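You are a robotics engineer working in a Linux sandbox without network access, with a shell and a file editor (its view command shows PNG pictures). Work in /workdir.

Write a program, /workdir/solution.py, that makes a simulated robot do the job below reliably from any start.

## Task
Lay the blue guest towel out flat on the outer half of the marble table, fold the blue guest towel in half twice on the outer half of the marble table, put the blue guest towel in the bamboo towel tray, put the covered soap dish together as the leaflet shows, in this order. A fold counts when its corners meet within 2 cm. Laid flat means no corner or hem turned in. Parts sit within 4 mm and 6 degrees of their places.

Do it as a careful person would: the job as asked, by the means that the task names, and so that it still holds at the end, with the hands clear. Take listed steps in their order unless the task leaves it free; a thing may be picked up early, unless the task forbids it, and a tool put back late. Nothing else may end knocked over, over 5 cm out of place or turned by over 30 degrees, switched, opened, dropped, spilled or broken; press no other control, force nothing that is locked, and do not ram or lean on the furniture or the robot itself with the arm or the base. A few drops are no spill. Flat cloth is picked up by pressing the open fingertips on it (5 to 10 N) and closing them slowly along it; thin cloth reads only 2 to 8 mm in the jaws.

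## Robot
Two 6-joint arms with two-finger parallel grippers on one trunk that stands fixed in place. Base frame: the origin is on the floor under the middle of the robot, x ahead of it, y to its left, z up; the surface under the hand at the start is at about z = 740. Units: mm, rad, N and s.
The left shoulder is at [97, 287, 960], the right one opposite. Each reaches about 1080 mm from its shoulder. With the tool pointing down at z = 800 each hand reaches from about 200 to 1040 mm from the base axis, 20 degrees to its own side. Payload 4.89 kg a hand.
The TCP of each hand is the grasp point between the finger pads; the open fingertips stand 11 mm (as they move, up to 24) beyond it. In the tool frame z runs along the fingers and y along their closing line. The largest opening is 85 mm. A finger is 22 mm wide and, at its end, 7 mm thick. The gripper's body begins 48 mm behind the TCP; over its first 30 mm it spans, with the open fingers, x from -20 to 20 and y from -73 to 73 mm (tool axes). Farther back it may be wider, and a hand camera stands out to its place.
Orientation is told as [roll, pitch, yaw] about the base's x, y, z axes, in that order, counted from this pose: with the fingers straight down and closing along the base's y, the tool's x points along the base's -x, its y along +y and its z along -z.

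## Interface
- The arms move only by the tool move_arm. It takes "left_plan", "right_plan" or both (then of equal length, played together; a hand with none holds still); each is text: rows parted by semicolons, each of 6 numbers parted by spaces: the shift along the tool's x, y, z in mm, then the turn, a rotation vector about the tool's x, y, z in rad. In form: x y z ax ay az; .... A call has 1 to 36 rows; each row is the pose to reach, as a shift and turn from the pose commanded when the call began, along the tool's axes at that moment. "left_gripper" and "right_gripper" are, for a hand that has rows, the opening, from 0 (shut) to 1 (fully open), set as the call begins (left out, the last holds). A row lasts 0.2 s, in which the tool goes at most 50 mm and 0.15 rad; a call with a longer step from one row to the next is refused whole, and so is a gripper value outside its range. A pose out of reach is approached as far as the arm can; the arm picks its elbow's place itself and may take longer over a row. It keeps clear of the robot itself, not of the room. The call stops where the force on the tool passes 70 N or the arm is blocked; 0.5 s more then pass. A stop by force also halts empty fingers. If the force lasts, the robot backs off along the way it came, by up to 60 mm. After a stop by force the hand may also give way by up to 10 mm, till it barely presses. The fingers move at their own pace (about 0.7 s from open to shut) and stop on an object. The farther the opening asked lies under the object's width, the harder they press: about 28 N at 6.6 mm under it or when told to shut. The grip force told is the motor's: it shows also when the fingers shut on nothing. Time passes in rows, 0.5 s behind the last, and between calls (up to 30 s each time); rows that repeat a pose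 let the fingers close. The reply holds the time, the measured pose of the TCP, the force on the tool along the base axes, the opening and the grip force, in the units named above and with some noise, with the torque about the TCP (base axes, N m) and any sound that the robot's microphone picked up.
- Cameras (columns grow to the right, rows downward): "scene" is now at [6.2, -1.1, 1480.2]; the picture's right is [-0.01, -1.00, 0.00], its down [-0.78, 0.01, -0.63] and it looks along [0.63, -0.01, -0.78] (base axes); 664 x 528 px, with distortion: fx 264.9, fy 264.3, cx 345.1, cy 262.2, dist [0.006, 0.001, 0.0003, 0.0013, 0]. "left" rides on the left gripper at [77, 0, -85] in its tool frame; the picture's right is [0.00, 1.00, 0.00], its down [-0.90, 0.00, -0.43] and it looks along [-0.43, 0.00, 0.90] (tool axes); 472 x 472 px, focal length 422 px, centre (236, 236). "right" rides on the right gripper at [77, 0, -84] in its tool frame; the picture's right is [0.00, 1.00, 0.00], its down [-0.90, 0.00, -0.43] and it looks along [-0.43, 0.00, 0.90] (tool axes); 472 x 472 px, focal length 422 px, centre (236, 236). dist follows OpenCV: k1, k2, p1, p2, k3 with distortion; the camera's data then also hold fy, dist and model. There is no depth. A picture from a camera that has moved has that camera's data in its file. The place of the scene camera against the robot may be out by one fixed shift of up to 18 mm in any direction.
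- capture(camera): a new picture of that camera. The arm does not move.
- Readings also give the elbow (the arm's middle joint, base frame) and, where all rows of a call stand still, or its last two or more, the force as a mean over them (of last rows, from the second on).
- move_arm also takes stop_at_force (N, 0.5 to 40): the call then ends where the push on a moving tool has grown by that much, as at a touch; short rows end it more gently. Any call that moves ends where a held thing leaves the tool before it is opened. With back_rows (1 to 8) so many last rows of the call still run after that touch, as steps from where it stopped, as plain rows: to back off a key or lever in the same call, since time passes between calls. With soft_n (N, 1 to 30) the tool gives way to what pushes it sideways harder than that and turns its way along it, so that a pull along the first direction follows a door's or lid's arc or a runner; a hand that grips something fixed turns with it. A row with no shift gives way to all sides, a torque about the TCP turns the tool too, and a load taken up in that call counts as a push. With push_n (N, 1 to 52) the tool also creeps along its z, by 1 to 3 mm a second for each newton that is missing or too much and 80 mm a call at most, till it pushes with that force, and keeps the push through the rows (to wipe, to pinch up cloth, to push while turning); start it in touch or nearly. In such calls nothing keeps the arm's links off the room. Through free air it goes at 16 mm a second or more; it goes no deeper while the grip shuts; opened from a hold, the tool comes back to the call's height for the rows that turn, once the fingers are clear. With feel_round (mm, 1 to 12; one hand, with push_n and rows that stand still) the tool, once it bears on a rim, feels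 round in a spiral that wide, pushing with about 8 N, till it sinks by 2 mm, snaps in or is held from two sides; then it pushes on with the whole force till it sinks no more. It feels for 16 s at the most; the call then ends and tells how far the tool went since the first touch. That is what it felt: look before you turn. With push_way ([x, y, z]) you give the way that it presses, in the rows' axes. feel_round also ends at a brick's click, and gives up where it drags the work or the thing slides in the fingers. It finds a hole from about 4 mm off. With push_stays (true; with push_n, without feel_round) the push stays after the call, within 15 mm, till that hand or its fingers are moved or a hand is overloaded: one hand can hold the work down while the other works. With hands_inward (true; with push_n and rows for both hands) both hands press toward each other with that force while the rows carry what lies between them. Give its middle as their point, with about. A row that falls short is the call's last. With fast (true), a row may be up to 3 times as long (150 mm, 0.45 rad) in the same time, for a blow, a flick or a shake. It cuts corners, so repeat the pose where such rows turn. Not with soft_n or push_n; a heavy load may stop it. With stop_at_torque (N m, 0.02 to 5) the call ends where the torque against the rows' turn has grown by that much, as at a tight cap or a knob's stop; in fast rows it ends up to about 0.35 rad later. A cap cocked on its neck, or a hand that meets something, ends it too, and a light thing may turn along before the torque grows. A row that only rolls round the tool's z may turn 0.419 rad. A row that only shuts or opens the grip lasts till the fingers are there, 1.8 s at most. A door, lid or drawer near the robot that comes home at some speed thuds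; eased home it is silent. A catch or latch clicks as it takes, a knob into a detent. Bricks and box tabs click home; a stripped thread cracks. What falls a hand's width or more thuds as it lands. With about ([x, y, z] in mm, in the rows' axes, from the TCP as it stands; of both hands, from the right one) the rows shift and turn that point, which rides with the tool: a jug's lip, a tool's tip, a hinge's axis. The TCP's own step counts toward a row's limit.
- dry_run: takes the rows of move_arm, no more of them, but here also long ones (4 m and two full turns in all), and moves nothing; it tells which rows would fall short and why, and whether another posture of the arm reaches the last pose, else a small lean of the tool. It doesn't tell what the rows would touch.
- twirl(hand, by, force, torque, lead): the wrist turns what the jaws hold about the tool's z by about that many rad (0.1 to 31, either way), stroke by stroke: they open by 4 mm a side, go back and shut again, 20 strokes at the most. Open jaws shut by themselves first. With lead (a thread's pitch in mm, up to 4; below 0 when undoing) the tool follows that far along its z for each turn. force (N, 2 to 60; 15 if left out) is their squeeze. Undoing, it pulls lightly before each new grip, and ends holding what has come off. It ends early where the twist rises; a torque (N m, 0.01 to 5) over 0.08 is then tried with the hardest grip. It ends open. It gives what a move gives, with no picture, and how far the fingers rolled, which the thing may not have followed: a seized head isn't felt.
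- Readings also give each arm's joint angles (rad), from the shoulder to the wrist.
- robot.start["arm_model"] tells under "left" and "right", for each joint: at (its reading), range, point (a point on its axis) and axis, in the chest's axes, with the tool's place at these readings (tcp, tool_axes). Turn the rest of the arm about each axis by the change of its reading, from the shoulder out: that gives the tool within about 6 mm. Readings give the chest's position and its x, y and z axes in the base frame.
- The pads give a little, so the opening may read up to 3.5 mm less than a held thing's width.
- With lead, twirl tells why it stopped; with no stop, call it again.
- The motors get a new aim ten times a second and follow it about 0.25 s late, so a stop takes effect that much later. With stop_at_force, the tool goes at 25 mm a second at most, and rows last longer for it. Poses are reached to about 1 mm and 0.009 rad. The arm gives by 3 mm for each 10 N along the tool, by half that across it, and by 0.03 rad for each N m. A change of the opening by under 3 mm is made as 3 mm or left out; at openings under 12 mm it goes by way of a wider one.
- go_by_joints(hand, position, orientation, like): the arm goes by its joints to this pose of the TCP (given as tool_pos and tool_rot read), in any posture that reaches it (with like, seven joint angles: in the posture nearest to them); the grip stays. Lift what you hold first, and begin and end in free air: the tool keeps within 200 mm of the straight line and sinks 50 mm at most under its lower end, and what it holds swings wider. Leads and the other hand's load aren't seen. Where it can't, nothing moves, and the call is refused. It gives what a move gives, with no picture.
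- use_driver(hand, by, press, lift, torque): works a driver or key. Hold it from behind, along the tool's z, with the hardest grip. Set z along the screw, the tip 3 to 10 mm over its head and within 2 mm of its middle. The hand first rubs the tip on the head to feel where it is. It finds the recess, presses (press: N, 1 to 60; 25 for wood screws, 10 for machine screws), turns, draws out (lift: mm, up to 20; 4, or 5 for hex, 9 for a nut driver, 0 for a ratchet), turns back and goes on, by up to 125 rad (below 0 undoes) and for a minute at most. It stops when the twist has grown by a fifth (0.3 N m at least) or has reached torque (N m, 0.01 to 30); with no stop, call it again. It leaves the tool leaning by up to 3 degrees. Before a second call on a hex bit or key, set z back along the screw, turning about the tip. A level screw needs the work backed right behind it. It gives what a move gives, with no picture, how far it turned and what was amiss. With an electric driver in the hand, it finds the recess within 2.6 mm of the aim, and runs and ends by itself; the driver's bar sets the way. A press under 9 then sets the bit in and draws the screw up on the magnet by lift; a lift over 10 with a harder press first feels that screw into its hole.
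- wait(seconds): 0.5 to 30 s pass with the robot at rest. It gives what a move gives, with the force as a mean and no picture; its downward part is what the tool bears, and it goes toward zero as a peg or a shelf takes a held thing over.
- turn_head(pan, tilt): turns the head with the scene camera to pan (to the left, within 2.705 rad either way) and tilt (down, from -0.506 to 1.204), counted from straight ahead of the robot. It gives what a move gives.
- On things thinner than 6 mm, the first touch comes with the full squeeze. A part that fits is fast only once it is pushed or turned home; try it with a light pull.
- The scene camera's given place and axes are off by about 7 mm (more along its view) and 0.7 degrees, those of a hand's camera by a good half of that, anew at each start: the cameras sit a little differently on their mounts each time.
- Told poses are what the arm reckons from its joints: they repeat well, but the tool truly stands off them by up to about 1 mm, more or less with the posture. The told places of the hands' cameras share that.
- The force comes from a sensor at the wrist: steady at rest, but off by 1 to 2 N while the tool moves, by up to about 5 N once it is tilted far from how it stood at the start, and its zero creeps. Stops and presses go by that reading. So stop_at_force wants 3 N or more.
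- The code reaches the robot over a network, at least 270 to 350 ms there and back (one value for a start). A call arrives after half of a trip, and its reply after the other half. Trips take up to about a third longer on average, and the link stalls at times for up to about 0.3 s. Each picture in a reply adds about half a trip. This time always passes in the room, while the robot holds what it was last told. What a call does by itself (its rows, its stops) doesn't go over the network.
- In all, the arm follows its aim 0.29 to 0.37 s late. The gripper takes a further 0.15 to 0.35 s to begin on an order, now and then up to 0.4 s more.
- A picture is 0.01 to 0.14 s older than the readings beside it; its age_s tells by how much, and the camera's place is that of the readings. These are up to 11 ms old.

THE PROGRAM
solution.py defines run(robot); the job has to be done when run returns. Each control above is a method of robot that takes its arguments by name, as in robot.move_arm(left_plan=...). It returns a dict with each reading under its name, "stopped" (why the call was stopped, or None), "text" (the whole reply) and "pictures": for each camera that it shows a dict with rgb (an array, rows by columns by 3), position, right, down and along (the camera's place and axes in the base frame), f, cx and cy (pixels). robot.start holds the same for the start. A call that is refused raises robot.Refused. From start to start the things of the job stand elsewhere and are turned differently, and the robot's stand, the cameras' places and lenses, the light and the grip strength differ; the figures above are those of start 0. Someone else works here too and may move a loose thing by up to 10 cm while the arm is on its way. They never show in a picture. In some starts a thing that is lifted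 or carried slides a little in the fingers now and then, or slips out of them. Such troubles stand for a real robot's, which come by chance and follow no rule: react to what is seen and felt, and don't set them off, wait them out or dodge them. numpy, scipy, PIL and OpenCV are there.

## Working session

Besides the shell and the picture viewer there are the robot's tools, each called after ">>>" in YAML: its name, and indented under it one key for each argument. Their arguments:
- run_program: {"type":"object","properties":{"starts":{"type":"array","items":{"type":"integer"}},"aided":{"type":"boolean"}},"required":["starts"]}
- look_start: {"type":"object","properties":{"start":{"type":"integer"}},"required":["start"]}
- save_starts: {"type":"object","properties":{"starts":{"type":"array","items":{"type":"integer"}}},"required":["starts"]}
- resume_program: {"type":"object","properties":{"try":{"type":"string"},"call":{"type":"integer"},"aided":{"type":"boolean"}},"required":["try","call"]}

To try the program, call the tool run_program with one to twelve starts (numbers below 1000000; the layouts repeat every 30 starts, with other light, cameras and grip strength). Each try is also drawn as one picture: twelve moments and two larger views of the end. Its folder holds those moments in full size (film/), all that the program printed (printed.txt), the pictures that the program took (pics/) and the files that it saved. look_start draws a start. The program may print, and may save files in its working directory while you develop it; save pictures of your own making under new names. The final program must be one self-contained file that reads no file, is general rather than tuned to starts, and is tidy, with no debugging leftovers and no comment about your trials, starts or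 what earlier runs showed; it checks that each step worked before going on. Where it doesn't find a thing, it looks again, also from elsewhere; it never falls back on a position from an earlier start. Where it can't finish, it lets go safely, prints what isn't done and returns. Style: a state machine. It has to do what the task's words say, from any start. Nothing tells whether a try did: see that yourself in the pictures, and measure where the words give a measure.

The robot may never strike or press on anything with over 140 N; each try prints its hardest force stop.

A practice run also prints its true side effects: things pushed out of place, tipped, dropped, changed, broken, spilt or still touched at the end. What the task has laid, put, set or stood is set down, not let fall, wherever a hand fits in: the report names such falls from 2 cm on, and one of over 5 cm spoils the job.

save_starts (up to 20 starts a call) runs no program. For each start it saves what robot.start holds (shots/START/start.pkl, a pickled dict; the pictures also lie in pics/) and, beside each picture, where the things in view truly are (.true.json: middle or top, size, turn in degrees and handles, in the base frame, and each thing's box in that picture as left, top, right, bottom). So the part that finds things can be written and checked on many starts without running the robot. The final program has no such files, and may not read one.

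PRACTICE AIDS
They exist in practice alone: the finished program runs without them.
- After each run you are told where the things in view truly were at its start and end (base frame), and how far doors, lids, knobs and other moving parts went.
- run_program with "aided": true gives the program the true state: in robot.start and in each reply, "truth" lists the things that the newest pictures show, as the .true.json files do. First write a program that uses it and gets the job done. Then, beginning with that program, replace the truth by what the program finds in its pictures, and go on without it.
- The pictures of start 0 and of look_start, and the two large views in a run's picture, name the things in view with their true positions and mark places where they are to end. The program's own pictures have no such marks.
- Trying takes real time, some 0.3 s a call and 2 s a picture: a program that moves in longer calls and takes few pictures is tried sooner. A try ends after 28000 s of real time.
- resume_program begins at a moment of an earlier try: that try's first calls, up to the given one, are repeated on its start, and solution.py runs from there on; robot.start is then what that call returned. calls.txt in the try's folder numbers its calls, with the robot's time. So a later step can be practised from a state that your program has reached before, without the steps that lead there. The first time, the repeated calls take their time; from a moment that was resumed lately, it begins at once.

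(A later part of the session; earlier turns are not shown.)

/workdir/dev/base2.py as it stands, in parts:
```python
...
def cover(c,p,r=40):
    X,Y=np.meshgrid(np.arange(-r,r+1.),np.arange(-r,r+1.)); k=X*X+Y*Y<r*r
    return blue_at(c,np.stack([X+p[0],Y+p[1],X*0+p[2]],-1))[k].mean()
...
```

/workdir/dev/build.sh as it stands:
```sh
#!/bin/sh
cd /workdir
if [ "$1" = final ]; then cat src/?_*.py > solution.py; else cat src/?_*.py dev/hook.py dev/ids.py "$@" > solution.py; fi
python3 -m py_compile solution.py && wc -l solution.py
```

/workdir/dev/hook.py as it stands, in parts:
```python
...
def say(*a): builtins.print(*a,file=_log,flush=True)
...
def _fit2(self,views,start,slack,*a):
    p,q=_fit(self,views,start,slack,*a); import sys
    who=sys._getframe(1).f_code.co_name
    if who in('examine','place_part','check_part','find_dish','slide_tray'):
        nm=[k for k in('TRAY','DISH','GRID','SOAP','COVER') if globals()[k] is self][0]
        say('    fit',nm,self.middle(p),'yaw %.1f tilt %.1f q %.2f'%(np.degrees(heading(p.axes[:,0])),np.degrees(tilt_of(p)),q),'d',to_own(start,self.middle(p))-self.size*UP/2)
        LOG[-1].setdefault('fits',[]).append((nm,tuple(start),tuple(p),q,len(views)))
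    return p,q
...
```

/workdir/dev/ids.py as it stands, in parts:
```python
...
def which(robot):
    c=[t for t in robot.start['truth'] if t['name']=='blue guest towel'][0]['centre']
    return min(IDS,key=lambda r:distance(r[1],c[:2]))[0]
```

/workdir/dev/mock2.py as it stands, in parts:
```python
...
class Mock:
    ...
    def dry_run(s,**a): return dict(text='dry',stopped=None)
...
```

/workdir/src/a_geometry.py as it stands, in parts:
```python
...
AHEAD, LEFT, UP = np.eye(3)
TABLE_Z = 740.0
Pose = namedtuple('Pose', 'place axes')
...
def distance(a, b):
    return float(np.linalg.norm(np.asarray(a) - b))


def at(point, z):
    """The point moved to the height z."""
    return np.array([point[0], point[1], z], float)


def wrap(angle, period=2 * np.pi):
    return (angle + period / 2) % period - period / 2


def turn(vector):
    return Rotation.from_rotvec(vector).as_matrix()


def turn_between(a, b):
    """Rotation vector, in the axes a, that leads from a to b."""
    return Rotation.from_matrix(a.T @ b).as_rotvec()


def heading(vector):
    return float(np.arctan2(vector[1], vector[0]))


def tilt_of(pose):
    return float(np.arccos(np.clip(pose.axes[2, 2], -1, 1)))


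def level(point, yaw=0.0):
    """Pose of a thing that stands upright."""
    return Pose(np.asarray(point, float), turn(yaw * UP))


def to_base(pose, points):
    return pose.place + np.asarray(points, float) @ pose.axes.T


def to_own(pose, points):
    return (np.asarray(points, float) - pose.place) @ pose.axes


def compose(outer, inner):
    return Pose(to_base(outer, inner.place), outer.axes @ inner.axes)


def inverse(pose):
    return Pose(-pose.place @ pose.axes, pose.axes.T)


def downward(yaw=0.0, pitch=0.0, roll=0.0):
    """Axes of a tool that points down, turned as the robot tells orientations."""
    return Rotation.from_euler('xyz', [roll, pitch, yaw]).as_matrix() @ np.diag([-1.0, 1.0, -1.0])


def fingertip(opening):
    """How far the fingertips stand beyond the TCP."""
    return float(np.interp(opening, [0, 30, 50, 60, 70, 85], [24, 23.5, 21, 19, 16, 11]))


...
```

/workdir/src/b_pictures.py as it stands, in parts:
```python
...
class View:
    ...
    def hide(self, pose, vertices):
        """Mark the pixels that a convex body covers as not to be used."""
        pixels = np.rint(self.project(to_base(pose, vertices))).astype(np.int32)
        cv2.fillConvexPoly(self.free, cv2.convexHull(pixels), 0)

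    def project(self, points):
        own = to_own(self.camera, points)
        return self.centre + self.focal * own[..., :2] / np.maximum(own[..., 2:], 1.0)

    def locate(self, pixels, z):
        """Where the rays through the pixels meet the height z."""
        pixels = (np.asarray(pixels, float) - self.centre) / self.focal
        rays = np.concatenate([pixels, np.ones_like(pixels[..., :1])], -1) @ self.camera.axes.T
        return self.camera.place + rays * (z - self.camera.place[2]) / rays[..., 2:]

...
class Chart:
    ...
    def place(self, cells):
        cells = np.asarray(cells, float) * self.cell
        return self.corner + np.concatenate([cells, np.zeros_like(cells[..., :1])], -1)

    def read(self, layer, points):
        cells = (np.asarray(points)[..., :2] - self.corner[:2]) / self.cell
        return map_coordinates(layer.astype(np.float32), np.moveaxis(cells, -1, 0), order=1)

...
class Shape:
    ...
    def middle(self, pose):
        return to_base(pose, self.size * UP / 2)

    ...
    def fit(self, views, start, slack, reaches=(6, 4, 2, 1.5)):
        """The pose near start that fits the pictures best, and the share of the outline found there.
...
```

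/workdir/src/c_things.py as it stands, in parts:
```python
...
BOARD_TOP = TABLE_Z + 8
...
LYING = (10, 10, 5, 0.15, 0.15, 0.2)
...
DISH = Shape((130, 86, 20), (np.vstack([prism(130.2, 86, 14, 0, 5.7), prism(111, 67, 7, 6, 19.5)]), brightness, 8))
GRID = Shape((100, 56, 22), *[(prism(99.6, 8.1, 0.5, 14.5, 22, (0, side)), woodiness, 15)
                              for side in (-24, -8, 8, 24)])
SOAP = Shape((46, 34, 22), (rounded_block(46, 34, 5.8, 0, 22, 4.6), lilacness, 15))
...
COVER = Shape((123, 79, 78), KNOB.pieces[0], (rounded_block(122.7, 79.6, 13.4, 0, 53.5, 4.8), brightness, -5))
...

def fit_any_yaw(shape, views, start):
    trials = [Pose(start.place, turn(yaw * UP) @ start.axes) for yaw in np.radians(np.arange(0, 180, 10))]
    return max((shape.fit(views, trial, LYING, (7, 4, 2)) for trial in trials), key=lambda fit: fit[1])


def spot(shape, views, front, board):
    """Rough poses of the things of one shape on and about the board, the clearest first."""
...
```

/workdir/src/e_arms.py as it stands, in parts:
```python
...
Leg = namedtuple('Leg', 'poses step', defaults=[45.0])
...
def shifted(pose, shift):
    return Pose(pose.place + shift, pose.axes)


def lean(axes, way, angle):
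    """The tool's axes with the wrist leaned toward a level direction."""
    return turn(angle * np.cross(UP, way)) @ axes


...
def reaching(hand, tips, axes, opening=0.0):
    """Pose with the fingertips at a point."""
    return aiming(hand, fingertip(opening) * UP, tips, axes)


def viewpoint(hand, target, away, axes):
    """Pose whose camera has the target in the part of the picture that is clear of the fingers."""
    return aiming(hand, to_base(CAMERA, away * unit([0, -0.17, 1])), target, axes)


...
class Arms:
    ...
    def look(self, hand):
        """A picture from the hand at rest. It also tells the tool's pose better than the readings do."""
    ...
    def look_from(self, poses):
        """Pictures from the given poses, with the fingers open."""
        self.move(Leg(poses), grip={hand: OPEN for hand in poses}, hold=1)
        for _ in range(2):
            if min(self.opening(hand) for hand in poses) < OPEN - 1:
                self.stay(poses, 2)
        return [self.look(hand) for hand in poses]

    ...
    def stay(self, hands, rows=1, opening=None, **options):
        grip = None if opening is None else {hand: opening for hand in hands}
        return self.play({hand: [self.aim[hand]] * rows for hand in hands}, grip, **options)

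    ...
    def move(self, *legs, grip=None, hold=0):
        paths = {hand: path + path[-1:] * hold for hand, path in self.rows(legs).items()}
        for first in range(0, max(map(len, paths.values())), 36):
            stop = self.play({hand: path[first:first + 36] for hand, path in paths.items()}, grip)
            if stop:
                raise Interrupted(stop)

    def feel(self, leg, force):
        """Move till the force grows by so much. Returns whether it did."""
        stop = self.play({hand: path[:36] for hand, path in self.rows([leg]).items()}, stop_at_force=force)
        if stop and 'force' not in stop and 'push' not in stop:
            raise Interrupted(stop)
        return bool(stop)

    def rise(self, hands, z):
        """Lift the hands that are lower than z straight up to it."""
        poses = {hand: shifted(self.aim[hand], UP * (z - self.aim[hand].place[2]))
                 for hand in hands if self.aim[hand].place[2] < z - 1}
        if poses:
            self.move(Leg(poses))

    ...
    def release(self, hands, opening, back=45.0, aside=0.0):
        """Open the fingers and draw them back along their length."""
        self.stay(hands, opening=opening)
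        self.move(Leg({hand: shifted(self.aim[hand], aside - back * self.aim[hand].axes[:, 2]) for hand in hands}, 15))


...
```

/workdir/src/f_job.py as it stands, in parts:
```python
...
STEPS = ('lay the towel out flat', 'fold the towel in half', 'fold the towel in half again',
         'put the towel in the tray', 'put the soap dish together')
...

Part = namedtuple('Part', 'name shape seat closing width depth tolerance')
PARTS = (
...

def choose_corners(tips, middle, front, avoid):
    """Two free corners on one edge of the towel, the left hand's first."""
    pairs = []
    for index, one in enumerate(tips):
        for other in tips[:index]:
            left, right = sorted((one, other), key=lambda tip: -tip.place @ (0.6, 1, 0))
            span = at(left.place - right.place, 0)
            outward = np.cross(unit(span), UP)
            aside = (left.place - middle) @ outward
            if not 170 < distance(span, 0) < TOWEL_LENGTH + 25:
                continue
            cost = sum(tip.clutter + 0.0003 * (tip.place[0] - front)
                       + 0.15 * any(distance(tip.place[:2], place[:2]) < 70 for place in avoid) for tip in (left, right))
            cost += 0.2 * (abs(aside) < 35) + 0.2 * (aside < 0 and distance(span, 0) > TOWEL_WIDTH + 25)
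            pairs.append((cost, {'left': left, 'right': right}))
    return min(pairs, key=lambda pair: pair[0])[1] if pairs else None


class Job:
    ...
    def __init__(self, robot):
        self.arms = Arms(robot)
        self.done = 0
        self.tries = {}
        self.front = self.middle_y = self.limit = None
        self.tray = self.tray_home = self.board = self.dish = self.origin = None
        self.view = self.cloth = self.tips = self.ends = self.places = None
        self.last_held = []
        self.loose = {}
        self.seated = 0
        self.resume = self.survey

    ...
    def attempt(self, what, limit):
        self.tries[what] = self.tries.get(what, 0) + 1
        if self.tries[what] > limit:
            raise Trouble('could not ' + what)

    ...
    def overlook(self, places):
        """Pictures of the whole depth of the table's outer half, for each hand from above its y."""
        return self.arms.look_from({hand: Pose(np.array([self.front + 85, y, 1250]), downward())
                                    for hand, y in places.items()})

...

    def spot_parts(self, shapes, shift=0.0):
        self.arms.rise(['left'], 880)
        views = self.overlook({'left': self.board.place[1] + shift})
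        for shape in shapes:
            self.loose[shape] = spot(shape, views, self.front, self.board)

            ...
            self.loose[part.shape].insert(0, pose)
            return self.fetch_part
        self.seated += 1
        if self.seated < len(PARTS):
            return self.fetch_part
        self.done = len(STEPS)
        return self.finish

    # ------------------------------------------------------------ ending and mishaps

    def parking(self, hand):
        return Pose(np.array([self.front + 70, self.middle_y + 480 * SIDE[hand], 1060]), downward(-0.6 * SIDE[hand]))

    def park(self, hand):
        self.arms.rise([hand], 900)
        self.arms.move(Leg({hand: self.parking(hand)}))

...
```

```bash
cd /workdir && python3 - <<'EOF'
import re
s=open('src/f_job.py').read()
a=s.index("Part = namedtuple('Part'"); b=s.index("def choose_corners")
s=s[:a]+'''Part = namedtuple('Part', 'name shape seat closing width depth hover')
PARTS = (
    Part('drain grid', GRID, level((0, 0, 8)), 1, 56.0, 10.0, 24.0),
    Part('first soap', SOAP, level((23.5, 0, 30), np.pi / 2), 0, 46.0, 16.0, 14.0),
    Part('second soap', SOAP, level((-23.5, 0, 30), np.pi / 2), 0, 46.0, 16.0, 14.0),
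    Part('cover', COVER, level((0, 0, 6)), 0, 22.0, 16.0, 56.0),
)


def grasp_on(part, pose, back=np.zeros(3)):
    """The left tool's pose for holding a part that lies in this pose, or for standing back from that."""
    axes = pose.axes @ downward(0.0 if part.closing else np.pi / 2)
    return reaching('left', to_base(pose, UP * (part.shape.size[2] - part.depth)) + back, axes, part.width)


def turned_for(part, pose, yaw):
    """Of the part's two equal poses, half a turn apart, the one held with the tool's yaw nearer to yaw."""
    if -grasp_on(part, pose).axes[:, 0] @ turn(yaw * UP)[:, 0] >= 0:
        return pose
    return compose(pose, level(np.zeros(3), np.pi))


def sits(shape, pose, seat, tolerance):
    offset = shape.middle(pose) - shape.middle(seat)
    yaw = wrap(heading(pose.axes[:, 0]) - heading(seat.axes[:, 0]), np.pi)
    return distance(offset[:2], 0) < tolerance and abs(offset[2]) < 4 and abs(yaw) < 0.07 and tilt_of(pose) < 0.1


'''+s[b:]
a=s.index("    def spot_parts("); b=s.index("    # ------------------------------------------------------------ ending and mishaps")
s=s[:a]+'''    def spot_parts(self, what):
        """Note roughly where the parts lie. Each further search for the same thing looks from elsewhere."""
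        self.attempt(what, 9)
        self.arms.rise(['left'], 880)
        view, = self.overlook({'left': self.board.place[1] + (0, 0, 60, -60)[(self.tries[what] - 1) % 4]})
        self.loose = {shape: spot(shape, [view], self.front, self.board) for shape in (DISH, GRID, SOAP, COVER)}
        for part in PARTS[1:] if self.dish else ():
            for index, pose in enumerate(self.loose[part.shape]):
                if distance(pose.place[:2], self.dish.place[:2]) < 65:
                    on_dish = view.locate(view.project(pose.place), self.seat_of(part).place[2])
                    self.loose[part.shape][index] = Pose(on_dish, pose.axes)

    def find_dish(self):
        self.resume = self.find_dish
        self.park('right')
        self.spot_parts('find the soap dish')
        covers = [cover.place for cover in self.loose[COVER][:1]]
        for guess in sorted(self.loose[DISH], key=lambda pose: any(distance(pose.place, cover) < 60 for cover in covers)):
            poses = [viewpoint('left', guess.place + 15 * AHEAD, 230, downward(0, 0.15, roll)) for roll in (0.25, 0)]
            views = [self.arms.look_from({'left': pose})[0] for pose in poses]
            starts = [level(at(guess.place + step * AHEAD, BOARD_TOP), heading(guess.axes[:, 0])) for step in (0, -7, 7)]
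            dish, share = best_fit(DISH.fit(views, start, (10, 10, 1, 0.005, 0.005, 0.1)) for start in starts)
            if share > 0.6:
                self.dish = dish
                return self.fetch_part
        return self.find_dish

    def look_for_part(self):
        self.spot_parts('find the ' + PARTS[self.seated].name)
        return self.fetch_part

    def seat_of(self, part):
        return compose(self.dish, part.seat)

    def examine(self, part, guess):
        """The part's pose from two close pictures, the second from straight over it; None if it is not there."""
        views, pose = [], turned_for(part, guess, 0)
        for back in (np.array([0, 50, 95]), np.array([0, 0, 85])):
            views += self.arms.look_from({'left': grasp_on(part, level(pose.place, heading(pose.axes[:, 0])), back)})
            self.hide_seated(views[-1], part.shape)
            pose, share = part.shape.fit(views, pose, LYING, (9, 6, 4, 2, 1.5))
            if share < 0.45:
                return None
        return pose

    def fetch_part(self):
        self.resume = self.look_for_part
        arms, part = self.arms, PARTS[self.seated]
        taken = [self.seat_of(other).place for other in PARTS[:self.seated] if other.shape is part.shape]
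        guesses = [pose for pose in self.loose[part.shape] if all(distance(pose.place, seat) > 22 for seat in taken)]
        guesses.sort(key=lambda pose: distance(pose.place, self.seat_of(part).place) > 45)
        pose = self.examine(part, guesses[0]) if guesses else None
        if not pose:
            return self.look_for_part
        self.attempt('seat the ' + part.name, 8)
        self.loose[part.shape] = guesses[1:]
        self.origin = grasp_on(part, pose)
        self.held = compose(inverse(self.origin), pose)
        opening = part.width + (12, 12, 7, 16)[(self.tries['seat the ' + part.name] - 1) % 4]
        arms.move(Leg({'left': shifted(self.origin, -35 * self.origin.axes[:, 2])}, 30), grip={'left': opening})
        arms.feel(Leg({'left': self.origin}, 5), 6)
        if distance(arms.aim['left'].place, self.origin.place) < 5:
            arms.stay(['left'], opening=part.width - 10)
            if abs(arms.opening('left') - part.width) < 4:
                return self.place_part
        arms.release(['left'], opening)
        return self.look_for_part

    def carry(self, part, goal):
        """Bring the held part to the tool's goal, no higher than it takes to clear what lies on the way."""
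        start = self.arms.aim['left']
        obstacles = [(DISH, self.dish)] + [(other.shape, self.seat_of(other)) for other in PARTS[:self.seated]]
        obstacles += [(shape, pose) for shape in (GRID, SOAP, COVER) for pose in self.loose[shape]]
        shares = np.linspace(0, 1, 2 + int(distance(start.place[:2], goal.place[:2]) / 20))
        spin = turn_between(start.axes, goal.axes)
        path = []
        for share in shares:
            tool = Pose(start.place + share * (goal.place - start.place), start.axes @ turn(share * spin))
            body = to_base(compose(tool, self.held), part.shape.vertices)
            floor = max([BOARD_TOP] + [pose.place[2] + shape.size[2] for shape, pose in obstacles
                                       if overlap(body, to_base(pose, shape.vertices), 26)])
            path.append(shifted(tool, UP * (floor + 11 - body[:, 2].min())))
        self.arms.move(*[Leg({'left': pose}, 22) for pose in path + [goal]], hold=1)

    def set_down(self, goal):
        """Lower the held part till it bears. Returns how far above the goal the tool stopped."""
        self.arms.feel(Leg({'left': shifted(goal, -2.0 * UP)}, 2.2), 4)
        return self.arms.tool('left').place[2] - goal.place[2]

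    def put_back(self, part):
        self.carry(part, shifted(self.origin, 12 * UP))
        self.set_down(self.origin)
        self.arms.release(['left'], part.width + 12)

    def place_part(self):
        arms, part = self.arms, PARTS[self.seated]
        seat = turned_for(part, self.seat_of(part), heading(-arms.aim['left'].axes[:, 0]))
        self.carry(part, shifted(compose(seat, inverse(self.held)), part.hover * UP))
        view = arms.look('left')
        slack = {GRID: (5, 0.3, 2, 0.02, 0.08, 0.01), SOAP: (0.3, 5, 2, 0.15, 0.03, 0.01), COVER: (1, 5, 2, 0.08, 0.02, 0.06)}
        pose, share = part.shape.fit([view], compose(view.tool, self.held), slack[part.shape])
        if share > 0.35:
            self.held = compose(inverse(view.tool), pose)
        view.hide(pose, part.shape.vertices * 1.03)
        self.hide_seated(view)
        dish, share = DISH.fit([view], self.dish, (1, 1, 0.1, 0.001, 0.001, 0.01), (4, 2, 1.5))
        if share < 0.15 or distance(dish.place, self.dish.place) > 3:
            self.put_back(part)
            return self.find_dish
        goal = compose(seat, inverse(self.held))
        arms.move(Leg({'left': shifted(goal, part.hover * UP)}, 10), Leg({'left': shifted(goal, min(part.hover - 6, 19) * UP)}, 12))
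        gap = self.set_down(goal)
        if gap > 6 and part.shape is not SOAP:
            arms.stay(['left'], 2, push_n=8, feel_round=5)
            gap = arms.tool('left').place[2] - goal.place[2]
        if gap > 8:
            self.put_back(part)
            return self.find_dish
        arms.release(['left'], part.width + 10, 30)
        return self.check_part

    def hide_seated(self, view, shape=None):
        """Leave the seated parts out of a picture, or those of one shape."""
        for part in PARTS[:self.seated]:
            if shape in (None, part.shape):
                view.hide(self.seat_of(part), part.shape.vertices * 1.04)

    def check_part(self):
        """Look whether the part just set down sits in its place, and its twin still does."""
        shape, yaw = PARTS[self.seated].shape, heading(-self.arms.aim['left'].axes[:, 0])
        pose = viewpoint('left', DISH.middle(self.dish), 270 if shape is COVER else 215, downward(yaw))
        view, = self.arms.look_from({'left': pose})
        found = {index: shape.fit([view], self.seat_of(part), (10, 10, 2, 0.05, 0.05, 0.2))
                 for index, part in enumerate(PARTS[:self.seated + 1]) if part.shape is shape}
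        for pose, _ in found.values():
            view.hide(pose, shape.vertices * 1.03)
        self.hide_seated(view)
        dish, share = DISH.fit([view], self.dish, (3, 3, 0.1, 0.001, 0.001, 0.03), (4, 2, 1.5))
        if share > 0.6:
            self.dish = dish
        for self.seated, (pose, share) in found.items():
            part = PARTS[self.seated]
            if share < 0.45:
                return self.look_for_part
            tolerance = min(1.6 + 0.4 * self.tries['seat the ' + part.name], 3.2) if shape is SOAP else 3.5
            if not sits(shape, pose, self.seat_of(part), tolerance):
                self.loose[shape].insert(0, pose)
                return self.fetch_part
        self.seated += 1
        if self.seated < len(PARTS):
            return self.fetch_part
        self.done = len(STEPS)
        return self.finish

'''+s[b:]
s=s.replace("self.tray = self.tray_home = self.board = self.dish = self.origin = None","self.tray = self.tray_home = self.board = self.dish = self.origin = self.held = None")
open('src/f_job.py','w').write(s)

s=open('src/a_geometry.py').read()
s=s.replace('''def downward(''','''def overlap(first, second, margin):
    """Whether two convex bodies, seen from above, come closer than about the margin."""
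    angles = np.linspace(0, 2 * np.pi, 24, endpoint=False)
    ways = np.array([np.cos(angles), np.sin(angles)])
    return bool(((first[:, :2] @ ways).min(0) - (second[:, :2] @ ways).max(0)).max() < margin)


def downward(''',1)
open('src/a_geometry.py','w').write(s)

s=open('src/c_things.py').read()
s=s.replace('''def fit_any_yaw(shape, views, start):
    trials = [Pose(start.place, turn(yaw * UP) @ start.axes) for yaw in np.radians(np.arange(0, 180, 10))]
    return max((shape.fit(views, trial, LYING, (7, 4, 2)) for trial in trials), key=lambda fit: fit[1])
''','''def best_fit(fits):
    return max(fits, key=lambda fit: fit[1])


def fit_any_yaw(shape, views, start):
    trials = [Pose(start.place, turn(yaw * UP) @ start.axes) for yaw in np.radians(np.arange(0, 180, 10))]
    return best_fit(shape.fit(views, trial, LYING, (7, 4, 2)) for trial in trials)
''')
open('src/c_things.py','w').write(s)
EOF
cat > dev/x6.py <<'EOF'
def probe(job):
    arms=job.arms; R=[]
    arms.move(Leg({'right':Pose(np.array([420.,-60,1000]),downward()),'left':Pose(np.array([420.,560,1060]),downward(-.6))}))
    for flip in (0,1):
      for front in (298,348,398,498):
        for y in (-150,-100,-50,0,50,100,150,200):
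          for ln in (0.85,1.0,1.15):
            for yaw in (-0.3,0.0,0.35,0.7,1.0):
                up=downward(-np.pi/2+yaw+np.pi*flip); inward=turn(yaw*UP)[:,0]
                axes=lean(up,-inward,ln); spot=np.array([front-15,y+32,TABLE_Z]); sg=np.sign(axes[2,1])
                f=lambda sh,o: Pose(spot+sh-axes@(0,-sg*o/2,fingertip(o)),axes)
                P=[f(-70*inward+90*UP,85),f(-70*inward-38*UP,85),f(-38*UP,85),f(5*UP,14)]
                aim=arms.aim['right']
                rows='; '.join(' '.join('%.4f'%v for v in np.r_[to_own(aim,p.place),turn_between(aim.axes,p.axes)]) for p in P)
                if flip and (ln!=1.0 or y%100): continue
                try: o=arms.robot.r.dry_run(right_plan=rows); t=o['text']
                except Exception as e: t='EXC '+str(e); o={}
                R.append((flip,front,y,ln,yaw,t))
                if len(R)<3: say({k:v for k,v in o.items() if k not in('truth',)})
    pickle.dump(R,open('probe.pkl','wb'))
def SETUP(job,robot):
    job.id=which(robot); say('start',job.id)
def ROUTE(job,name,out):
    if name=='survey' and job.id==1: probe(job); return None
    if name=='find_surroundings': job.done=4; return job.find_dish
    if job.arms.readings['t']>260: return None
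    return out
EOF
python3 - <<'EOF'
s=open('/workdir/dev/hook.py').read()
s=s.replace("if who in('examine','place_part','check_part','find_dish','slide_tray'):","if who.startswith('<'): who=sys._getframe(2).f_code.co_name; who=sys._getframe(3).f_code.co_name if who=='best_fit' else who\n    if who in('examine','place_part','check_part','find_dish','slide_tray'):")
s=s.replace("""        LOG[-1].setdefault('fits',[])""","""        tn={'DISH':'china soap dish','GRID':'bamboo drain grid','SOAP':'lavender guest soap','COVER':'china soap dish cover'}.get(nm)
        T=[t for t in LOG[-1]['truth'] or [] if t['name']==tn]
        if T: t=min(T,key=lambda t:distance(t['centre'],self.middle(p))); say('        true',t['centre'],t['yaw'],t['tilt'],'err',self.middle(p)-t['centre'])
        LOG[-1].setdefault('fits',[])""")
open('/workdir/dev/hook.py','w').write(s)
EOF
dev/build.sh dev/x6.py && python3 dev/mock2.py 25 && grep -v "^  *[0-9]" /tmp/mock/log.txt | cut -c1-150
```

```text
1661 solution.py
sim time 113.85000000000001
start 25
survey (call 0)
      towel [[603, -100, 746], [663, 0, 746], [653, 120, 746], [733, 60, 746]] 1
find_surroundings (call 3)
    front 498 limit 260
find_dish (call 6)
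    fit DISH [720.  355.  758.3] yaw 90.0 tilt 0.1 q 1.00 d [-0.  -0.2  0.3]
    fit DISH [720.  355.  758.3] yaw 90.0 tilt 0.1 q 1.00 d [-0.  -7.2  0.3]
    fit DISH [720.  355.  758.3] yaw 90.0 tilt 0.1 q 1.00 d [-0.   6.8  0.3]
fetch_part (call 13)
    fit GRID [584.1 451.  754.6] yaw 36.0 tilt 0.5 q 1.00 d [ 0.5 -0.3 -2.1]
    fit GRID [584.1 451.  754.8] yaw 36.0 tilt 0.2 q 1.00 d [-0.   0.1  0.3]
place_part (call 20)
    fit GRID [719.9 354.9 791.5] yaw 90.0 tilt 0.3 q 1.00 d [-0.   0.   0.2]
    fit DISH [719.9 354.9 758.3] yaw 90.1 tilt 0.1 q 0.90 d [-0.   0.1 -0. ]
check_part (call 26)
    fit GRID [720.  355.2 765.1] yaw 90.0 tilt 0.2 q 1.00 d [ 0.2  0.  -2.2]
    fit DISH [719.9 354.9 758.3] yaw 90.0 tilt 0.1 q 1.00 d [-0.   0.1 -0. ]
fetch_part (call 28)
    fit SOAP [581.9 293.4 759.8] yaw -151.8 tilt 0.7 q 1.00 d [-0.  -0.2  0.1]
    fit SOAP [581.9 293.3 759.7] yaw -151.9 tilt 0.7 q 1.00 d [ 0.1  0.1 -0.1]
place_part (call 35)
    fit SOAP [719.8 378.3 802.9] yaw 180.0 tilt 0.6 q 1.00 d [ 0.1  0.1 -0.4]
    fit DISH [720.  355.1 758.2] yaw 90.0 tilt 0.1 q 1.00 d [ 0.1 -0.1 -0. ]
check_part (call 41)
    fit SOAP [720.  378.3 787.9] yaw 179.8 tilt 0.2 q 1.00 d [-0.1  0.1 -1.4]
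    fit DISH [720.  355.  758.3] yaw 90.0 tilt 0.1 q 1.00 d [ 0. -0.  0.]
fetch_part (call 43)
    fit SOAP [839.9 317.1 759.5] yaw -84.1 tilt 0.6 q 1.00 d [-0.   0.1 -0. ]
    fit SOAP [839.8 317.  759.5] yaw -83.9 tilt 1.3 q 1.00 d [ 0.1 -0.  -0. ]
place_part (call 50)
    fit SOAP [720.  331.4 803.2] yaw -0.0 tilt 0.8 q 0.59 d [ 0.1 -0.1 -0.1]
    fit DISH [720.  354.9 758.3] yaw 90.0 tilt 0.1 q 1.00 d [-0.1 -0.  -0. ]
check_part (call 56)
    fit SOAP [719.9 377.6 788. ] yaw -180.0 tilt 2.0 q 1.00 d [ 0.1  0.8 -1.3]
    fit SOAP [719.9 331.5 787.9] yaw -180.0 tilt 1.2 q 1.00 d [ 0.  -0.1 -1.3]
    fit DISH [720.  355.  758.3] yaw 90.0 tilt 0.1 q 1.00 d [-0.  0. -0.]
fetch_part (call 58)
    fit COVER [863.  438.2 785.4] yaw -162.9 tilt 0.0 q 1.00 d [-0.9 -0.2 -1. ]
    fit COVER [863.  438.1 785.3] yaw -163.0 tilt 0.0 q 1.00 d [ 0.   0.1 -0.1]
place_part (call 65)
    fit COVER [720.  354.9 849.1] yaw -90.0 tilt 0.1 q 0.75 d [ 0.   0.1 -0.2]
    fit DISH [719.9 355.  758.3] yaw 89.9 tilt 0.1 q 0.99 d [0.1 0.1 0. ]
check_part (call 71)
    fit COVER [717.5 355.  792.2] yaw 89.9 tilt 3.7 q 0.68 d [ 0.1  2.4 -1.1]
    fit DISH [720.  355.  758.3] yaw 90.0 tilt 0.1 q 0.00 d [-0.  0. -0.]
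finish (call 73)
wall 1
```

>>> run_program:
  starts: [1,0,2,4,8,15,20,21,25,26,28,29]
  aided: true

```text
start 1: the program ran to its end; ended at 209 s after 564 calls; force stops 0; side effects: none; picture: runs/016_start1/film.png
truly, at the start (base frame, mm): blue guest towel middle [704.0, 136.0, 760.0], its own corners [[785.0, 35.0, 744.0], [682.0, 96.0, 743.0], [574.0, 87.0, 779.0], [751.0, 292.0, 747.0]], 32% lying open; outer half of the marble table top [663.0, 150.0, 740.0], turned 90.0 degrees; tray top [595.0, -162.0, 746.0], turned -98.0 degrees; bamboo drain grid middle [553.0, 595.0, 755.0], turned 134.0 degrees; lavender guest soap middle [493.0, 479.0, 759.0], turned -157.0 degrees; lavender guest soap middle [578.0, 455.0, 759.0], turned -93.0 degrees; china soap dish cover middle [783.0, 505.0, 787.0], turned -90.0 degrees; bamboo towel tray middle [595.0, -162.0, 754.0], turned -98.0 degrees; soap board middle [658.0, 505.0, 744.0], turned -90.0 degrees; china soap dish middle [670.0, 505.0, 758.0], turned -90.0 degrees
truly, at the end (base frame, mm): blue guest towel middle [704.0, 136.0, 760.0], its own corners [[785.0, 35.0, 744.0], [682.0, 96.0, 743.0], [574.0, 87.0, 779.0], [751.0, 292.0, 747.0]], 32% lying open; outer half of the marble table top [663.0, 150.0, 740.0], turned 90.0 degrees; tray top [595.0, -162.0, 746.0], turned -98.0 degrees; bamboo drain grid middle [553.0, 595.0, 755.0], turned 134.0 degrees; lavender guest soap middle [493.0, 479.0, 759.0], turned -157.0 degrees; lavender guest soap middle [578.0, 455.0, 759.0], turned -93.0 degrees; china soap dish cover middle [783.0, 505.0, 787.0], turned -90.0 degrees; bamboo towel tray middle [595.0, -162.0, 754.0], turned -98.0 degrees; china soap dish middle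 [670.0, 505.0, 758.0], turned -90.0 degrees; soap board middle [658.0, 505.0, 744.0], turned -90.0 degrees
Not done: lay the towel out flat
Not done: fold the towel in half
Not done: fold the towel in half again
Not done: put the towel in the tray
Not done: put the soap dish together

start 0: the program ran to its end; ended at 194 s after 119 calls; force stops 0; side effects: none; picture: runs/016_start0/film.png
truly, at the start (base frame, mm): blue guest towel middle [611.0, -11.0, 762.0], its own corners [[713.0, -77.0, 743.0], [600.0, -56.0, 743.0], [502.0, -104.0, 759.0], [613.0, 149.0, 748.0]], 29% lying open; outer half of the marble table top [613.0, 0.0, 740.0], turned 90.0 degrees; tray top [527.0, -401.0, 746.0], turned -90.0 degrees; bamboo drain grid middle [512.0, 440.0, 755.0], turned -120.0 degrees; lavender guest soap middle [429.0, 292.0, 757.0], turned -98.0 degrees; lavender guest soap middle [515.0, 263.0, 759.0], turned 147.0 degrees; china soap dish cover middle [744.0, 455.0, 786.0], turned -105.0 degrees; china soap dish middle [620.0, 355.0, 758.0], turned -90.0 degrees; soap board middle [608.0, 355.0, 744.0], turned -90.0 degrees; bamboo towel tray middle [527.0, -401.0, 754.0], turned -90.0 degrees
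truly, at the end (base frame, mm): blue guest towel middle [611.0, -11.0, 762.0], its own corners [[713.0, -77.0, 743.0], [600.0, -56.0, 743.0], [502.0, -104.0, 759.0], [613.0, 149.0, 748.0]], 29% lying open; tray top [527.0, -401.0, 746.0], turned -90.0 degrees; china soap dish cover middle [620.0, 356.0, 795.0], turned -90.0 degrees; china soap dish middle [620.0, 355.0, 758.0], turned -90.0 degrees; soap board middle [608.0, 355.0, 744.0], turned -90.0 degrees; bamboo towel tray middle [527.0, -401.0, 754.0], turned -90.0 degrees; soap dish leaflet middle [910.0, 115.0, 873.0], turned -94.0 degrees

start 2: the program ran to its end; ended at 262 s after 126 calls; force stops 0; side effects: none; picture: runs/016_start2/film.png
truly, at the start (base frame, mm): blue guest towel middle [543.0, 25.0, 761.0], its own corners [[640.0, -52.0, 743.0], [534.0, -12.0, 743.0], [422.0, -39.0, 785.0], [557.0, 190.0, 747.0]], 32% lying open; outer half of the marble table top [613.0, 50.0, 740.0], turned 90.0 degrees; tray top [544.0, -250.0, 746.0], turned -91.0 degrees; bamboo drain grid middle [474.0, 445.0, 759.0], turned -94.0 degrees; lavender guest soap middle [430.0, 302.0, 756.0], turned 62.0 degrees; lavender guest soap middle [507.0, 301.0, 757.0], turned -103.0 degrees; china soap dish cover middle [733.0, 405.0, 787.0], turned -90.0 degrees; china soap dish middle [620.0, 405.0, 758.0], turned -90.0 degrees; soap board middle [608.0, 405.0, 744.0], turned -90.0 degrees; bamboo towel tray middle [544.0, -250.0, 754.0], turned -91.0 degrees
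truly, at the end (base frame, mm): blue guest towel middle [543.0, 25.0, 761.0], its own corners [[640.0, -52.0, 743.0], [534.0, -12.0, 743.0], [422.0, -39.0, 785.0], [557.0, 190.0, 747.0]], 32% lying open; outer half of the marble table top [613.0, 50.0, 740.0], turned 90.0 degrees; tray top [544.0, -250.0, 746.0], turned -91.0 degrees; bamboo drain grid middle [474.0, 442.0, 759.0], turned -93.0 degrees; lavender guest soap middle [430.0, 301.0, 756.0], turned 61.0 degrees; lavender guest soap middle [508.0, 301.0, 757.0], turned -103.0 degrees; china soap dish cover middle [961.0, 394.0, 779.0], turned -91.0 degrees; bamboo towel tray middle [544.0, -250.0, 754.0], turned -91.0 degrees
Not done: put the soap dish together

start 4: the program ran to its end; ended at 139 s after 85 calls; force stops 0; side effects: none; picture: runs/016_start4/film.png
truly, at the start (base frame, mm): blue guest towel middle [607.0, 2.0, 762.0], its own corners [[706.0, -71.0, 743.0], [595.0, -28.0, 743.0], [503.0, -64.0, 778.0], [642.0, 167.0, 746.0]], 29% lying open; outer half of the marble table top [613.0, 50.0, 740.0], turned 90.0 degrees; tray top [547.0, -306.0, 746.0], turned -89.0 degrees; bamboo drain grid middle [533.0, 346.0, 755.0], turned -91.0 degrees; lavender guest soap middle [427.0, 380.0, 757.0], turned 127.0 degrees; lavender guest soap middle [718.0, 331.0, 759.0], turned 85.0 degrees; china soap dish cover middle [759.0, 468.0, 787.0], turned 151.0 degrees; china soap dish middle [620.0, 405.0, 758.0], turned -90.0 degrees; soap board middle [608.0, 405.0, 744.0], turned -90.0 degrees; bamboo towel tray middle [547.0, -306.0, 754.0], turned -89.0 degrees
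truly, at the end (base frame, mm): blue guest towel middle [607.0, 2.0, 762.0], its own corners [[706.0, -71.0, 743.0], [595.0, -28.0, 743.0], [503.0, -64.0, 778.0], [642.0, 167.0, 746.0]], 29% lying open; outer half of the marble table top [613.0, 50.0, 740.0], turned 90.0 degrees; tray top [547.0, -306.0, 746.0], turned -89.0 degrees; china soap dish cover middle [621.0, 404.0, 795.0], turned 90.0 degrees; china soap dish middle [620.0, 405.0, 758.0], turned -90.0 degrees; soap board middle [608.0, 405.0, 744.0], turned -90.0 degrees; bamboo towel tray middle [547.0, -306.0, 754.0], turned -89.0 degrees; soap dish leaflet middle [939.0, 150.0, 873.0], turned -95.0 degrees
Interrupted: stopped in row 16 (left hand): the held thing left the tool; the commanded pose is now the measured one

start 8: the program ran to its end; ended at 121 s after 74 calls; force stops 0; side effects: none; picture: runs/016_start8/film.png
truly, at the start (base frame, mm): blue guest towel middle [642.0, 87.0, 758.0], its own corners [[737.0, -3.0, 743.0], [626.0, 43.0, 743.0], [477.0, 54.0, 764.0], [673.0, 255.0, 747.0]], 36% lying open; tray top [598.0, -330.0, 746.0], turned -90.0 degrees; bamboo drain grid middle [523.0, 496.0, 758.0], turned -164.0 degrees; lavender guest soap middle [530.0, 384.0, 759.0], turned -152.0 degrees; lavender guest soap middle [769.0, 312.0, 759.0], turned 31.0 degrees; china soap dish cover middle [808.0, 489.0, 786.0], turned 30.0 degrees; china soap dish middle [670.0, 405.0, 758.0], turned -90.0 degrees; soap board middle [658.0, 405.0, 744.0], turned -90.0 degrees; bamboo towel tray middle [598.0, -330.0, 754.0], turned -90.0 degrees
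truly, at the end (base frame, mm): blue guest towel middle [642.0, 87.0, 758.0], its own corners [[737.0, -3.0, 743.0], [626.0, 43.0, 743.0], [477.0, 54.0, 764.0], [673.0, 255.0, 747.0]], 36% lying open; tray top [598.0, -330.0, 746.0], turned -90.0 degrees; china soap dish cover middle [669.0, 406.0, 795.0], turned 90.0 degrees; china soap dish middle [670.0, 405.0, 758.0], turned -90.0 degrees; soap board middle [658.0, 405.0, 744.0], turned -90.0 degrees; bamboo towel tray middle [598.0, -330.0, 754.0], turned -90.0 degrees; soap dish leaflet middle [982.0, 171.0, 873.0], turned -88.0 degrees

start 15: the program ran to its end; ended at 143 s after 93 calls; force stops 0; side effects: none; picture: runs/016_start15/film.png
truly, at the start (base frame, mm): blue guest towel middle [738.0, 155.0, 761.0], its own corners [[813.0, 54.0, 743.0], [713.0, 122.0, 742.0], [593.0, 129.0, 760.0], [805.0, 306.0, 747.0]], 32% lying open; outer half of the marble table top [713.0, 150.0, 740.0], turned 90.0 degrees; tray top [651.0, -162.0, 746.0], turned -90.0 degrees; bamboo drain grid middle [544.0, 601.0, 755.0], turned -103.0 degrees; lavender guest soap middle [547.0, 482.0, 759.0], turned -162.0 degrees; lavender guest soap middle [631.0, 573.0, 759.0], turned -137.0 degrees; china soap dish cover middle [842.0, 571.0, 787.0], turned -96.0 degrees; bamboo towel tray middle [651.0, -162.0, 754.0], turned -90.0 degrees; china soap dish middle [720.0, 505.0, 758.0], turned -90.0 degrees; soap board middle [708.0, 505.0, 744.0], turned -90.0 degrees
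truly, at the end (base frame, mm): blue guest towel middle [738.0, 155.0, 761.0], its own corners [[813.0, 54.0, 743.0], [713.0, 122.0, 742.0], [593.0, 129.0, 760.0], [805.0, 306.0, 747.0]], 32% lying open; outer half of the marble table top [713.0, 150.0, 740.0], turned 90.0 degrees; tray top [651.0, -162.0, 746.0], turned -90.0 degrees; bamboo drain grid middle [720.0, 505.0, 767.0], turned -89.0 degrees; lavender guest soap middle [769.0, 536.0, 773.0], turned -168.0 degrees; lavender guest soap middle [719.0, 529.0, 789.0], turned -180.0 degrees; china soap dish cover middle [842.0, 571.0, 787.0], turned -96.0 degrees; bamboo towel tray middle [651.0, -162.0, 754.0], turned -90.0 degrees
Giving up: could not find the second soap
Not done: put the soap dish together

start 20: the program ran to its end; ended at 271 s after 142 calls; force stops 0; side effects: gs cover is still touched; picture: runs/016_start20/film.png
truly, at the start (base frame, mm): blue guest towel middle [640.0, 104.0, 759.0], its own corners [[742.0, 25.0, 743.0], [632.0, 61.0, 743.0], [521.0, 22.0, 768.0], [629.0, 261.0, 746.0]], 32% lying open; outer half of the marble table top [613.0, 150.0, 740.0], turned 90.0 degrees; tray top [525.0, -195.0, 746.0], turned -89.0 degrees; bamboo drain grid middle [495.0, 596.0, 755.0], turned 88.0 degrees; lavender guest soap middle [470.0, 405.0, 758.0], turned -116.0 degrees; lavender guest soap middle [536.0, 471.0, 759.0], turned -26.0 degrees; china soap dish cover middle [793.0, 589.0, 783.0], turned 106.0 degrees; bamboo towel tray middle [525.0, -195.0, 754.0], turned -89.0 degrees; china soap dish middle [620.0, 505.0, 758.0], turned -90.0 degrees; soap board middle [608.0, 505.0, 744.0], turned -90.0 degrees
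truly, at the end (base frame, mm): blue guest towel middle [640.0, 104.0, 759.0], its own corners [[742.0, 25.0, 743.0], [632.0, 61.0, 743.0], [521.0, 22.0, 768.0], [629.0, 261.0, 746.0]], 32% lying open; outer half of the marble table top [613.0, 150.0, 740.0], turned 90.0 degrees; tray top [525.0, -195.0, 746.0], turned -89.0 degrees; bamboo drain grid middle [621.0, 511.0, 767.0], turned 92.0 degrees; lavender guest soap middle [621.0, 512.0, 789.0], turned -179.0 degrees; lavender guest soap middle [620.0, 467.0, 789.0], turned 1.0 degrees; china soap dish cover middle [791.0, 593.0, 783.0], turned 107.0 degrees; china soap dish middle [624.0, 483.0, 758.0], turned -89.0 degrees; soap board middle [608.0, 505.0, 744.0], turned -90.0 degrees; bamboo towel tray middle [525.0, -195.0, 754.0], turned -89.0 degrees; soap dish leaflet middle [929.0, 172.0, 873.0], turned -85.0 degrees
Not done: put the soap dish together

start 21: the program ran to its end; ended at 272 s after 151 calls; force stops 0; side effects: gs soap a is still touched; picture: runs/016_start21/film.png
truly, at the start (base frame, mm): blue guest towel middle [614.0, 179.0, 763.0], its own corners [[708.0, 96.0, 743.0], [595.0, 139.0, 743.0], [509.0, 91.0, 747.0], [631.0, 321.0, 755.0]], 24% lying open; tray top [548.0, -180.0, 746.0], turned -90.0 degrees; bamboo drain grid middle [521.0, 624.0, 755.0], turned -73.0 degrees; lavender guest soap middle [427.0, 582.0, 757.0], turned 55.0 degrees; lavender guest soap middle [711.0, 449.0, 757.0], turned -58.0 degrees; china soap dish cover middle [742.0, 640.0, 787.0], turned 70.0 degrees; china soap dish middle [620.0, 555.0, 758.0], turned -90.0 degrees; soap board middle [608.0, 555.0, 744.0], turned -90.0 degrees; bamboo towel tray middle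 [548.0, -180.0, 754.0], turned -90.0 degrees
truly, at the end (base frame, mm): blue guest towel middle [614.0, 179.0, 763.0], its own corners [[708.0, 96.0, 743.0], [595.0, 139.0, 743.0], [509.0, 91.0, 747.0], [631.0, 321.0, 755.0]], 24% lying open; tray top [548.0, -180.0, 746.0], turned -90.0 degrees; bamboo drain grid middle [737.0, 484.0, 767.0], turned -73.0 degrees; lavender guest soap middle [537.0, 527.0, 759.0], turned 42.0 degrees; lavender guest soap middle [804.0, 418.0, 751.0], turned -43.0 degrees; china soap dish cover middle [744.0, 633.0, 787.0], turned 79.0 degrees; soap board middle [625.0, 528.0, 744.0], turned -81.0 degrees; china soap dish middle [735.0, 484.0, 758.0], turned -73.0 degrees; bamboo towel tray middle [548.0, -180.0, 754.0], turned -90.0 degrees; soap dish leaflet middle [915.0, 305.0, 873.0], turned -97.0 degrees
Interrupted: stopped in row 12 (left hand): the held thing left the tool; the commanded pose is now the measured one
Not done: put the soap dish together

start 25: the program ran to its end; ended at 272 s after 141 calls; force stops 0; side effects: gs grid is still touched; picture: runs/016_start25/film.png
truly, at the start (base frame, mm): blue guest towel middle [716.0, 62.0, 761.0], its own corners [[812.0, -18.0, 743.0], [706.0, 21.0, 743.0], [590.0, -9.0, 773.0], [727.0, 218.0, 747.0]], 31% lying open; outer half of the marble table top [713.0, 0.0, 740.0], turned 90.0 degrees; tray top [646.0, -409.0, 746.0], turned -89.0 degrees; bamboo drain grid middle [584.0, 451.0, 755.0], turned -144.0 degrees; lavender guest soap middle [840.0, 317.0, 759.0], turned 96.0 degrees; lavender guest soap middle [582.0, 293.0, 759.0], turned -152.0 degrees; china soap dish cover middle [863.0, 438.0, 785.0], turned 17.0 degrees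; china soap dish middle [720.0, 355.0, 758.0], turned -90.0 degrees; soap board middle [708.0, 355.0, 744.0], turned -90.0 degrees; bamboo towel tray middle [646.0, -409.0, 754.0], turned -89.0 degrees
truly, at the end (base frame, mm): blue guest towel middle [716.0, 62.0, 761.0], its own corners [[812.0, -18.0, 743.0], [706.0, 21.0, 743.0], [590.0, -9.0, 773.0], [727.0, 218.0, 747.0]], 31% lying open; outer half of the marble table top [713.0, 0.0, 740.0], turned 90.0 degrees; tray top [646.0, -409.0, 746.0], turned -89.0 degrees; bamboo drain grid middle [617.0, 426.0, 759.0], turned -130.0 degrees; lavender guest soap middle [936.0, 371.0, 751.0], turned 134.0 degrees; lavender guest soap middle [582.0, 293.0, 759.0], turned -152.0 degrees; china soap dish cover middle [904.0, 472.0, 783.0], turned 44.0 degrees; soap board middle [708.0, 355.0, 744.0], turned -90.0 degrees; china soap dish middle [877.0, 346.0, 758.0], turned -46.0 degrees; bamboo towel tray middle [646.0, -409.0, 754.0], turned -89.0 degrees
Interrupted: stopped in row 12 (left hand): the held thing left the tool; the commanded pose is now the measured one
Not done: put the soap dish together

start 26: the program ran to its end; ended at 164 s after 95 calls; force stops 0; side effects: none; picture: runs/016_start26/film.png
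truly, at the start (base frame, mm): blue guest towel middle [506.0, 39.0, 761.0], its own corners [[603.0, -35.0, 743.0], [497.0, 3.0, 743.0], [374.0, -34.0, 747.0], [518.0, 199.0, 747.0]], 32% lying open; outer half of the marble table top [513.0, 50.0, 740.0], turned 90.0 degrees; tray top [438.0, -273.0, 746.0], turned -88.0 degrees; bamboo drain grid middle [413.0, 506.0, 758.0], turned -3.0 degrees; lavender guest soap middle [347.0, 334.0, 759.0], turned 91.0 degrees; lavender guest soap middle [441.0, 322.0, 759.0], turned -82.0 degrees; china soap dish cover middle [682.0, 491.0, 785.0], turned -168.0 degrees; china soap dish middle [520.0, 405.0, 758.0], turned -90.0 degrees; soap dish leaflet middle [782.0, 57.0, 873.0], turned -72.0 degrees; soap board middle [508.0, 405.0, 744.0], turned -90.0 degrees; bamboo towel tray middle [438.0, -273.0, 754.0], turned -88.0 degrees
truly, at the end (base frame, mm): blue guest towel middle [506.0, 39.0, 761.0], its own corners [[603.0, -35.0, 743.0], [497.0, 3.0, 743.0], [374.0, -34.0, 747.0], [518.0, 199.0, 747.0]], 32% lying open; outer half of the marble table top [513.0, 50.0, 740.0], turned 90.0 degrees; tray top [438.0, -273.0, 746.0], turned -88.0 degrees; china soap dish cover middle [533.0, 382.0, 795.0], turned -101.0 degrees; china soap dish middle [533.0, 382.0, 758.0], turned -101.0 degrees; soap board middle [508.0, 405.0, 744.0], turned -90.0 degrees; bamboo towel tray middle [438.0, -273.0, 754.0], turned -88.0 degrees; soap dish leaflet middle [782.0, 57.0, 873.0], turned -72.0 degrees

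start 28: the program ran to its end; ended at 164 s after 95 calls; force stops 0; side effects: none; picture: runs/016_start28/film.png
truly, at the start (base frame, mm): blue guest towel middle [654.0, 180.0, 760.0], its own corners [[748.0, 92.0, 743.0], [638.0, 135.0, 743.0], [527.0, 126.0, 785.0], [679.0, 331.0, 778.0]], 32% lying open; outer half of the marble table top [663.0, 100.0, 740.0], turned 90.0 degrees; tray top [598.0, -280.0, 746.0], turned -90.0 degrees; bamboo drain grid middle [553.0, 561.0, 757.0], turned 179.0 degrees; lavender guest soap middle [478.0, 387.0, 757.0], turned 129.0 degrees; lavender guest soap middle [653.0, 351.0, 757.0], turned -12.0 degrees; china soap dish cover middle [783.0, 455.0, 787.0], turned -90.0 degrees; bamboo towel tray middle [598.0, -280.0, 754.0], turned -90.0 degrees; china soap dish middle [670.0, 455.0, 758.0], turned -90.0 degrees; soap board middle [658.0, 455.0, 744.0], turned -90.0 degrees
truly, at the end (base frame, mm): blue guest towel middle [654.0, 180.0, 760.0], its own corners [[748.0, 92.0, 743.0], [638.0, 135.0, 743.0], [527.0, 126.0, 785.0], [683.0, 342.0, 760.0]], 33% lying open; outer half of the marble table top [663.0, 100.0, 740.0], turned 90.0 degrees; tray top [598.0, -280.0, 746.0], turned -90.0 degrees; china soap dish cover middle [685.0, 433.0, 795.0], turned -101.0 degrees; china soap dish middle [684.0, 432.0, 758.0], turned -101.0 degrees; soap board middle [658.0, 455.0, 744.0], turned -90.0 degrees; soap dish leaflet middle [953.0, 288.0, 873.0], turned -90.0 degrees; bamboo towel tray middle [598.0, -280.0, 754.0], turned -90.0 degrees

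start 29: the program ran to its end; ended at 139 s after 89 calls; force stops 0; side effects: none; picture: runs/016_start29/film.png
truly, at the start (base frame, mm): blue guest towel middle [704.0, -4.0, 760.0], its own corners [[803.0, -79.0, 743.0], [696.0, -45.0, 743.0], [600.0, -83.0, 780.0], [720.0, 162.0, 747.0]], 30% lying open; outer half of the marble table top [713.0, 50.0, 740.0], turned 90.0 degrees; tray top [630.0, -346.0, 746.0], turned -89.0 degrees; bamboo drain grid middle [580.0, 495.0, 759.0], turned -160.0 degrees; lavender guest soap middle [623.0, 254.0, 751.0], turned 104.0 degrees; lavender guest soap middle [631.0, 342.0, 759.0], turned 8.0 degrees; china soap dish cover middle [851.0, 478.0, 785.0], turned 99.0 degrees; china soap dish middle [720.0, 405.0, 758.0], turned -90.0 degrees; soap board middle [708.0, 405.0, 744.0], turned -90.0 degrees; bamboo towel tray middle [630.0, -346.0, 754.0], turned -89.0 degrees
truly, at the end (base frame, mm): blue guest towel middle [704.0, -4.0, 760.0], its own corners [[803.0, -79.0, 743.0], [696.0, -45.0, 743.0], [600.0, -83.0, 780.0], [720.0, 162.0, 747.0]], 30% lying open; outer half of the marble table top [713.0, 50.0, 740.0], turned 90.0 degrees; tray top [630.0, -346.0, 746.0], turned -89.0 degrees; china soap dish cover middle [721.0, 404.0, 795.0], turned 90.0 degrees; china soap dish middle [720.0, 405.0, 758.0], turned -90.0 degrees; soap board middle [708.0, 405.0, 744.0], turned -90.0 degrees; bamboo towel tray middle [630.0, -346.0, 754.0], turned -89.0 degrees; soap dish leaflet middle [969.0, 49.0, 873.0], turned -85.0 degrees
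```

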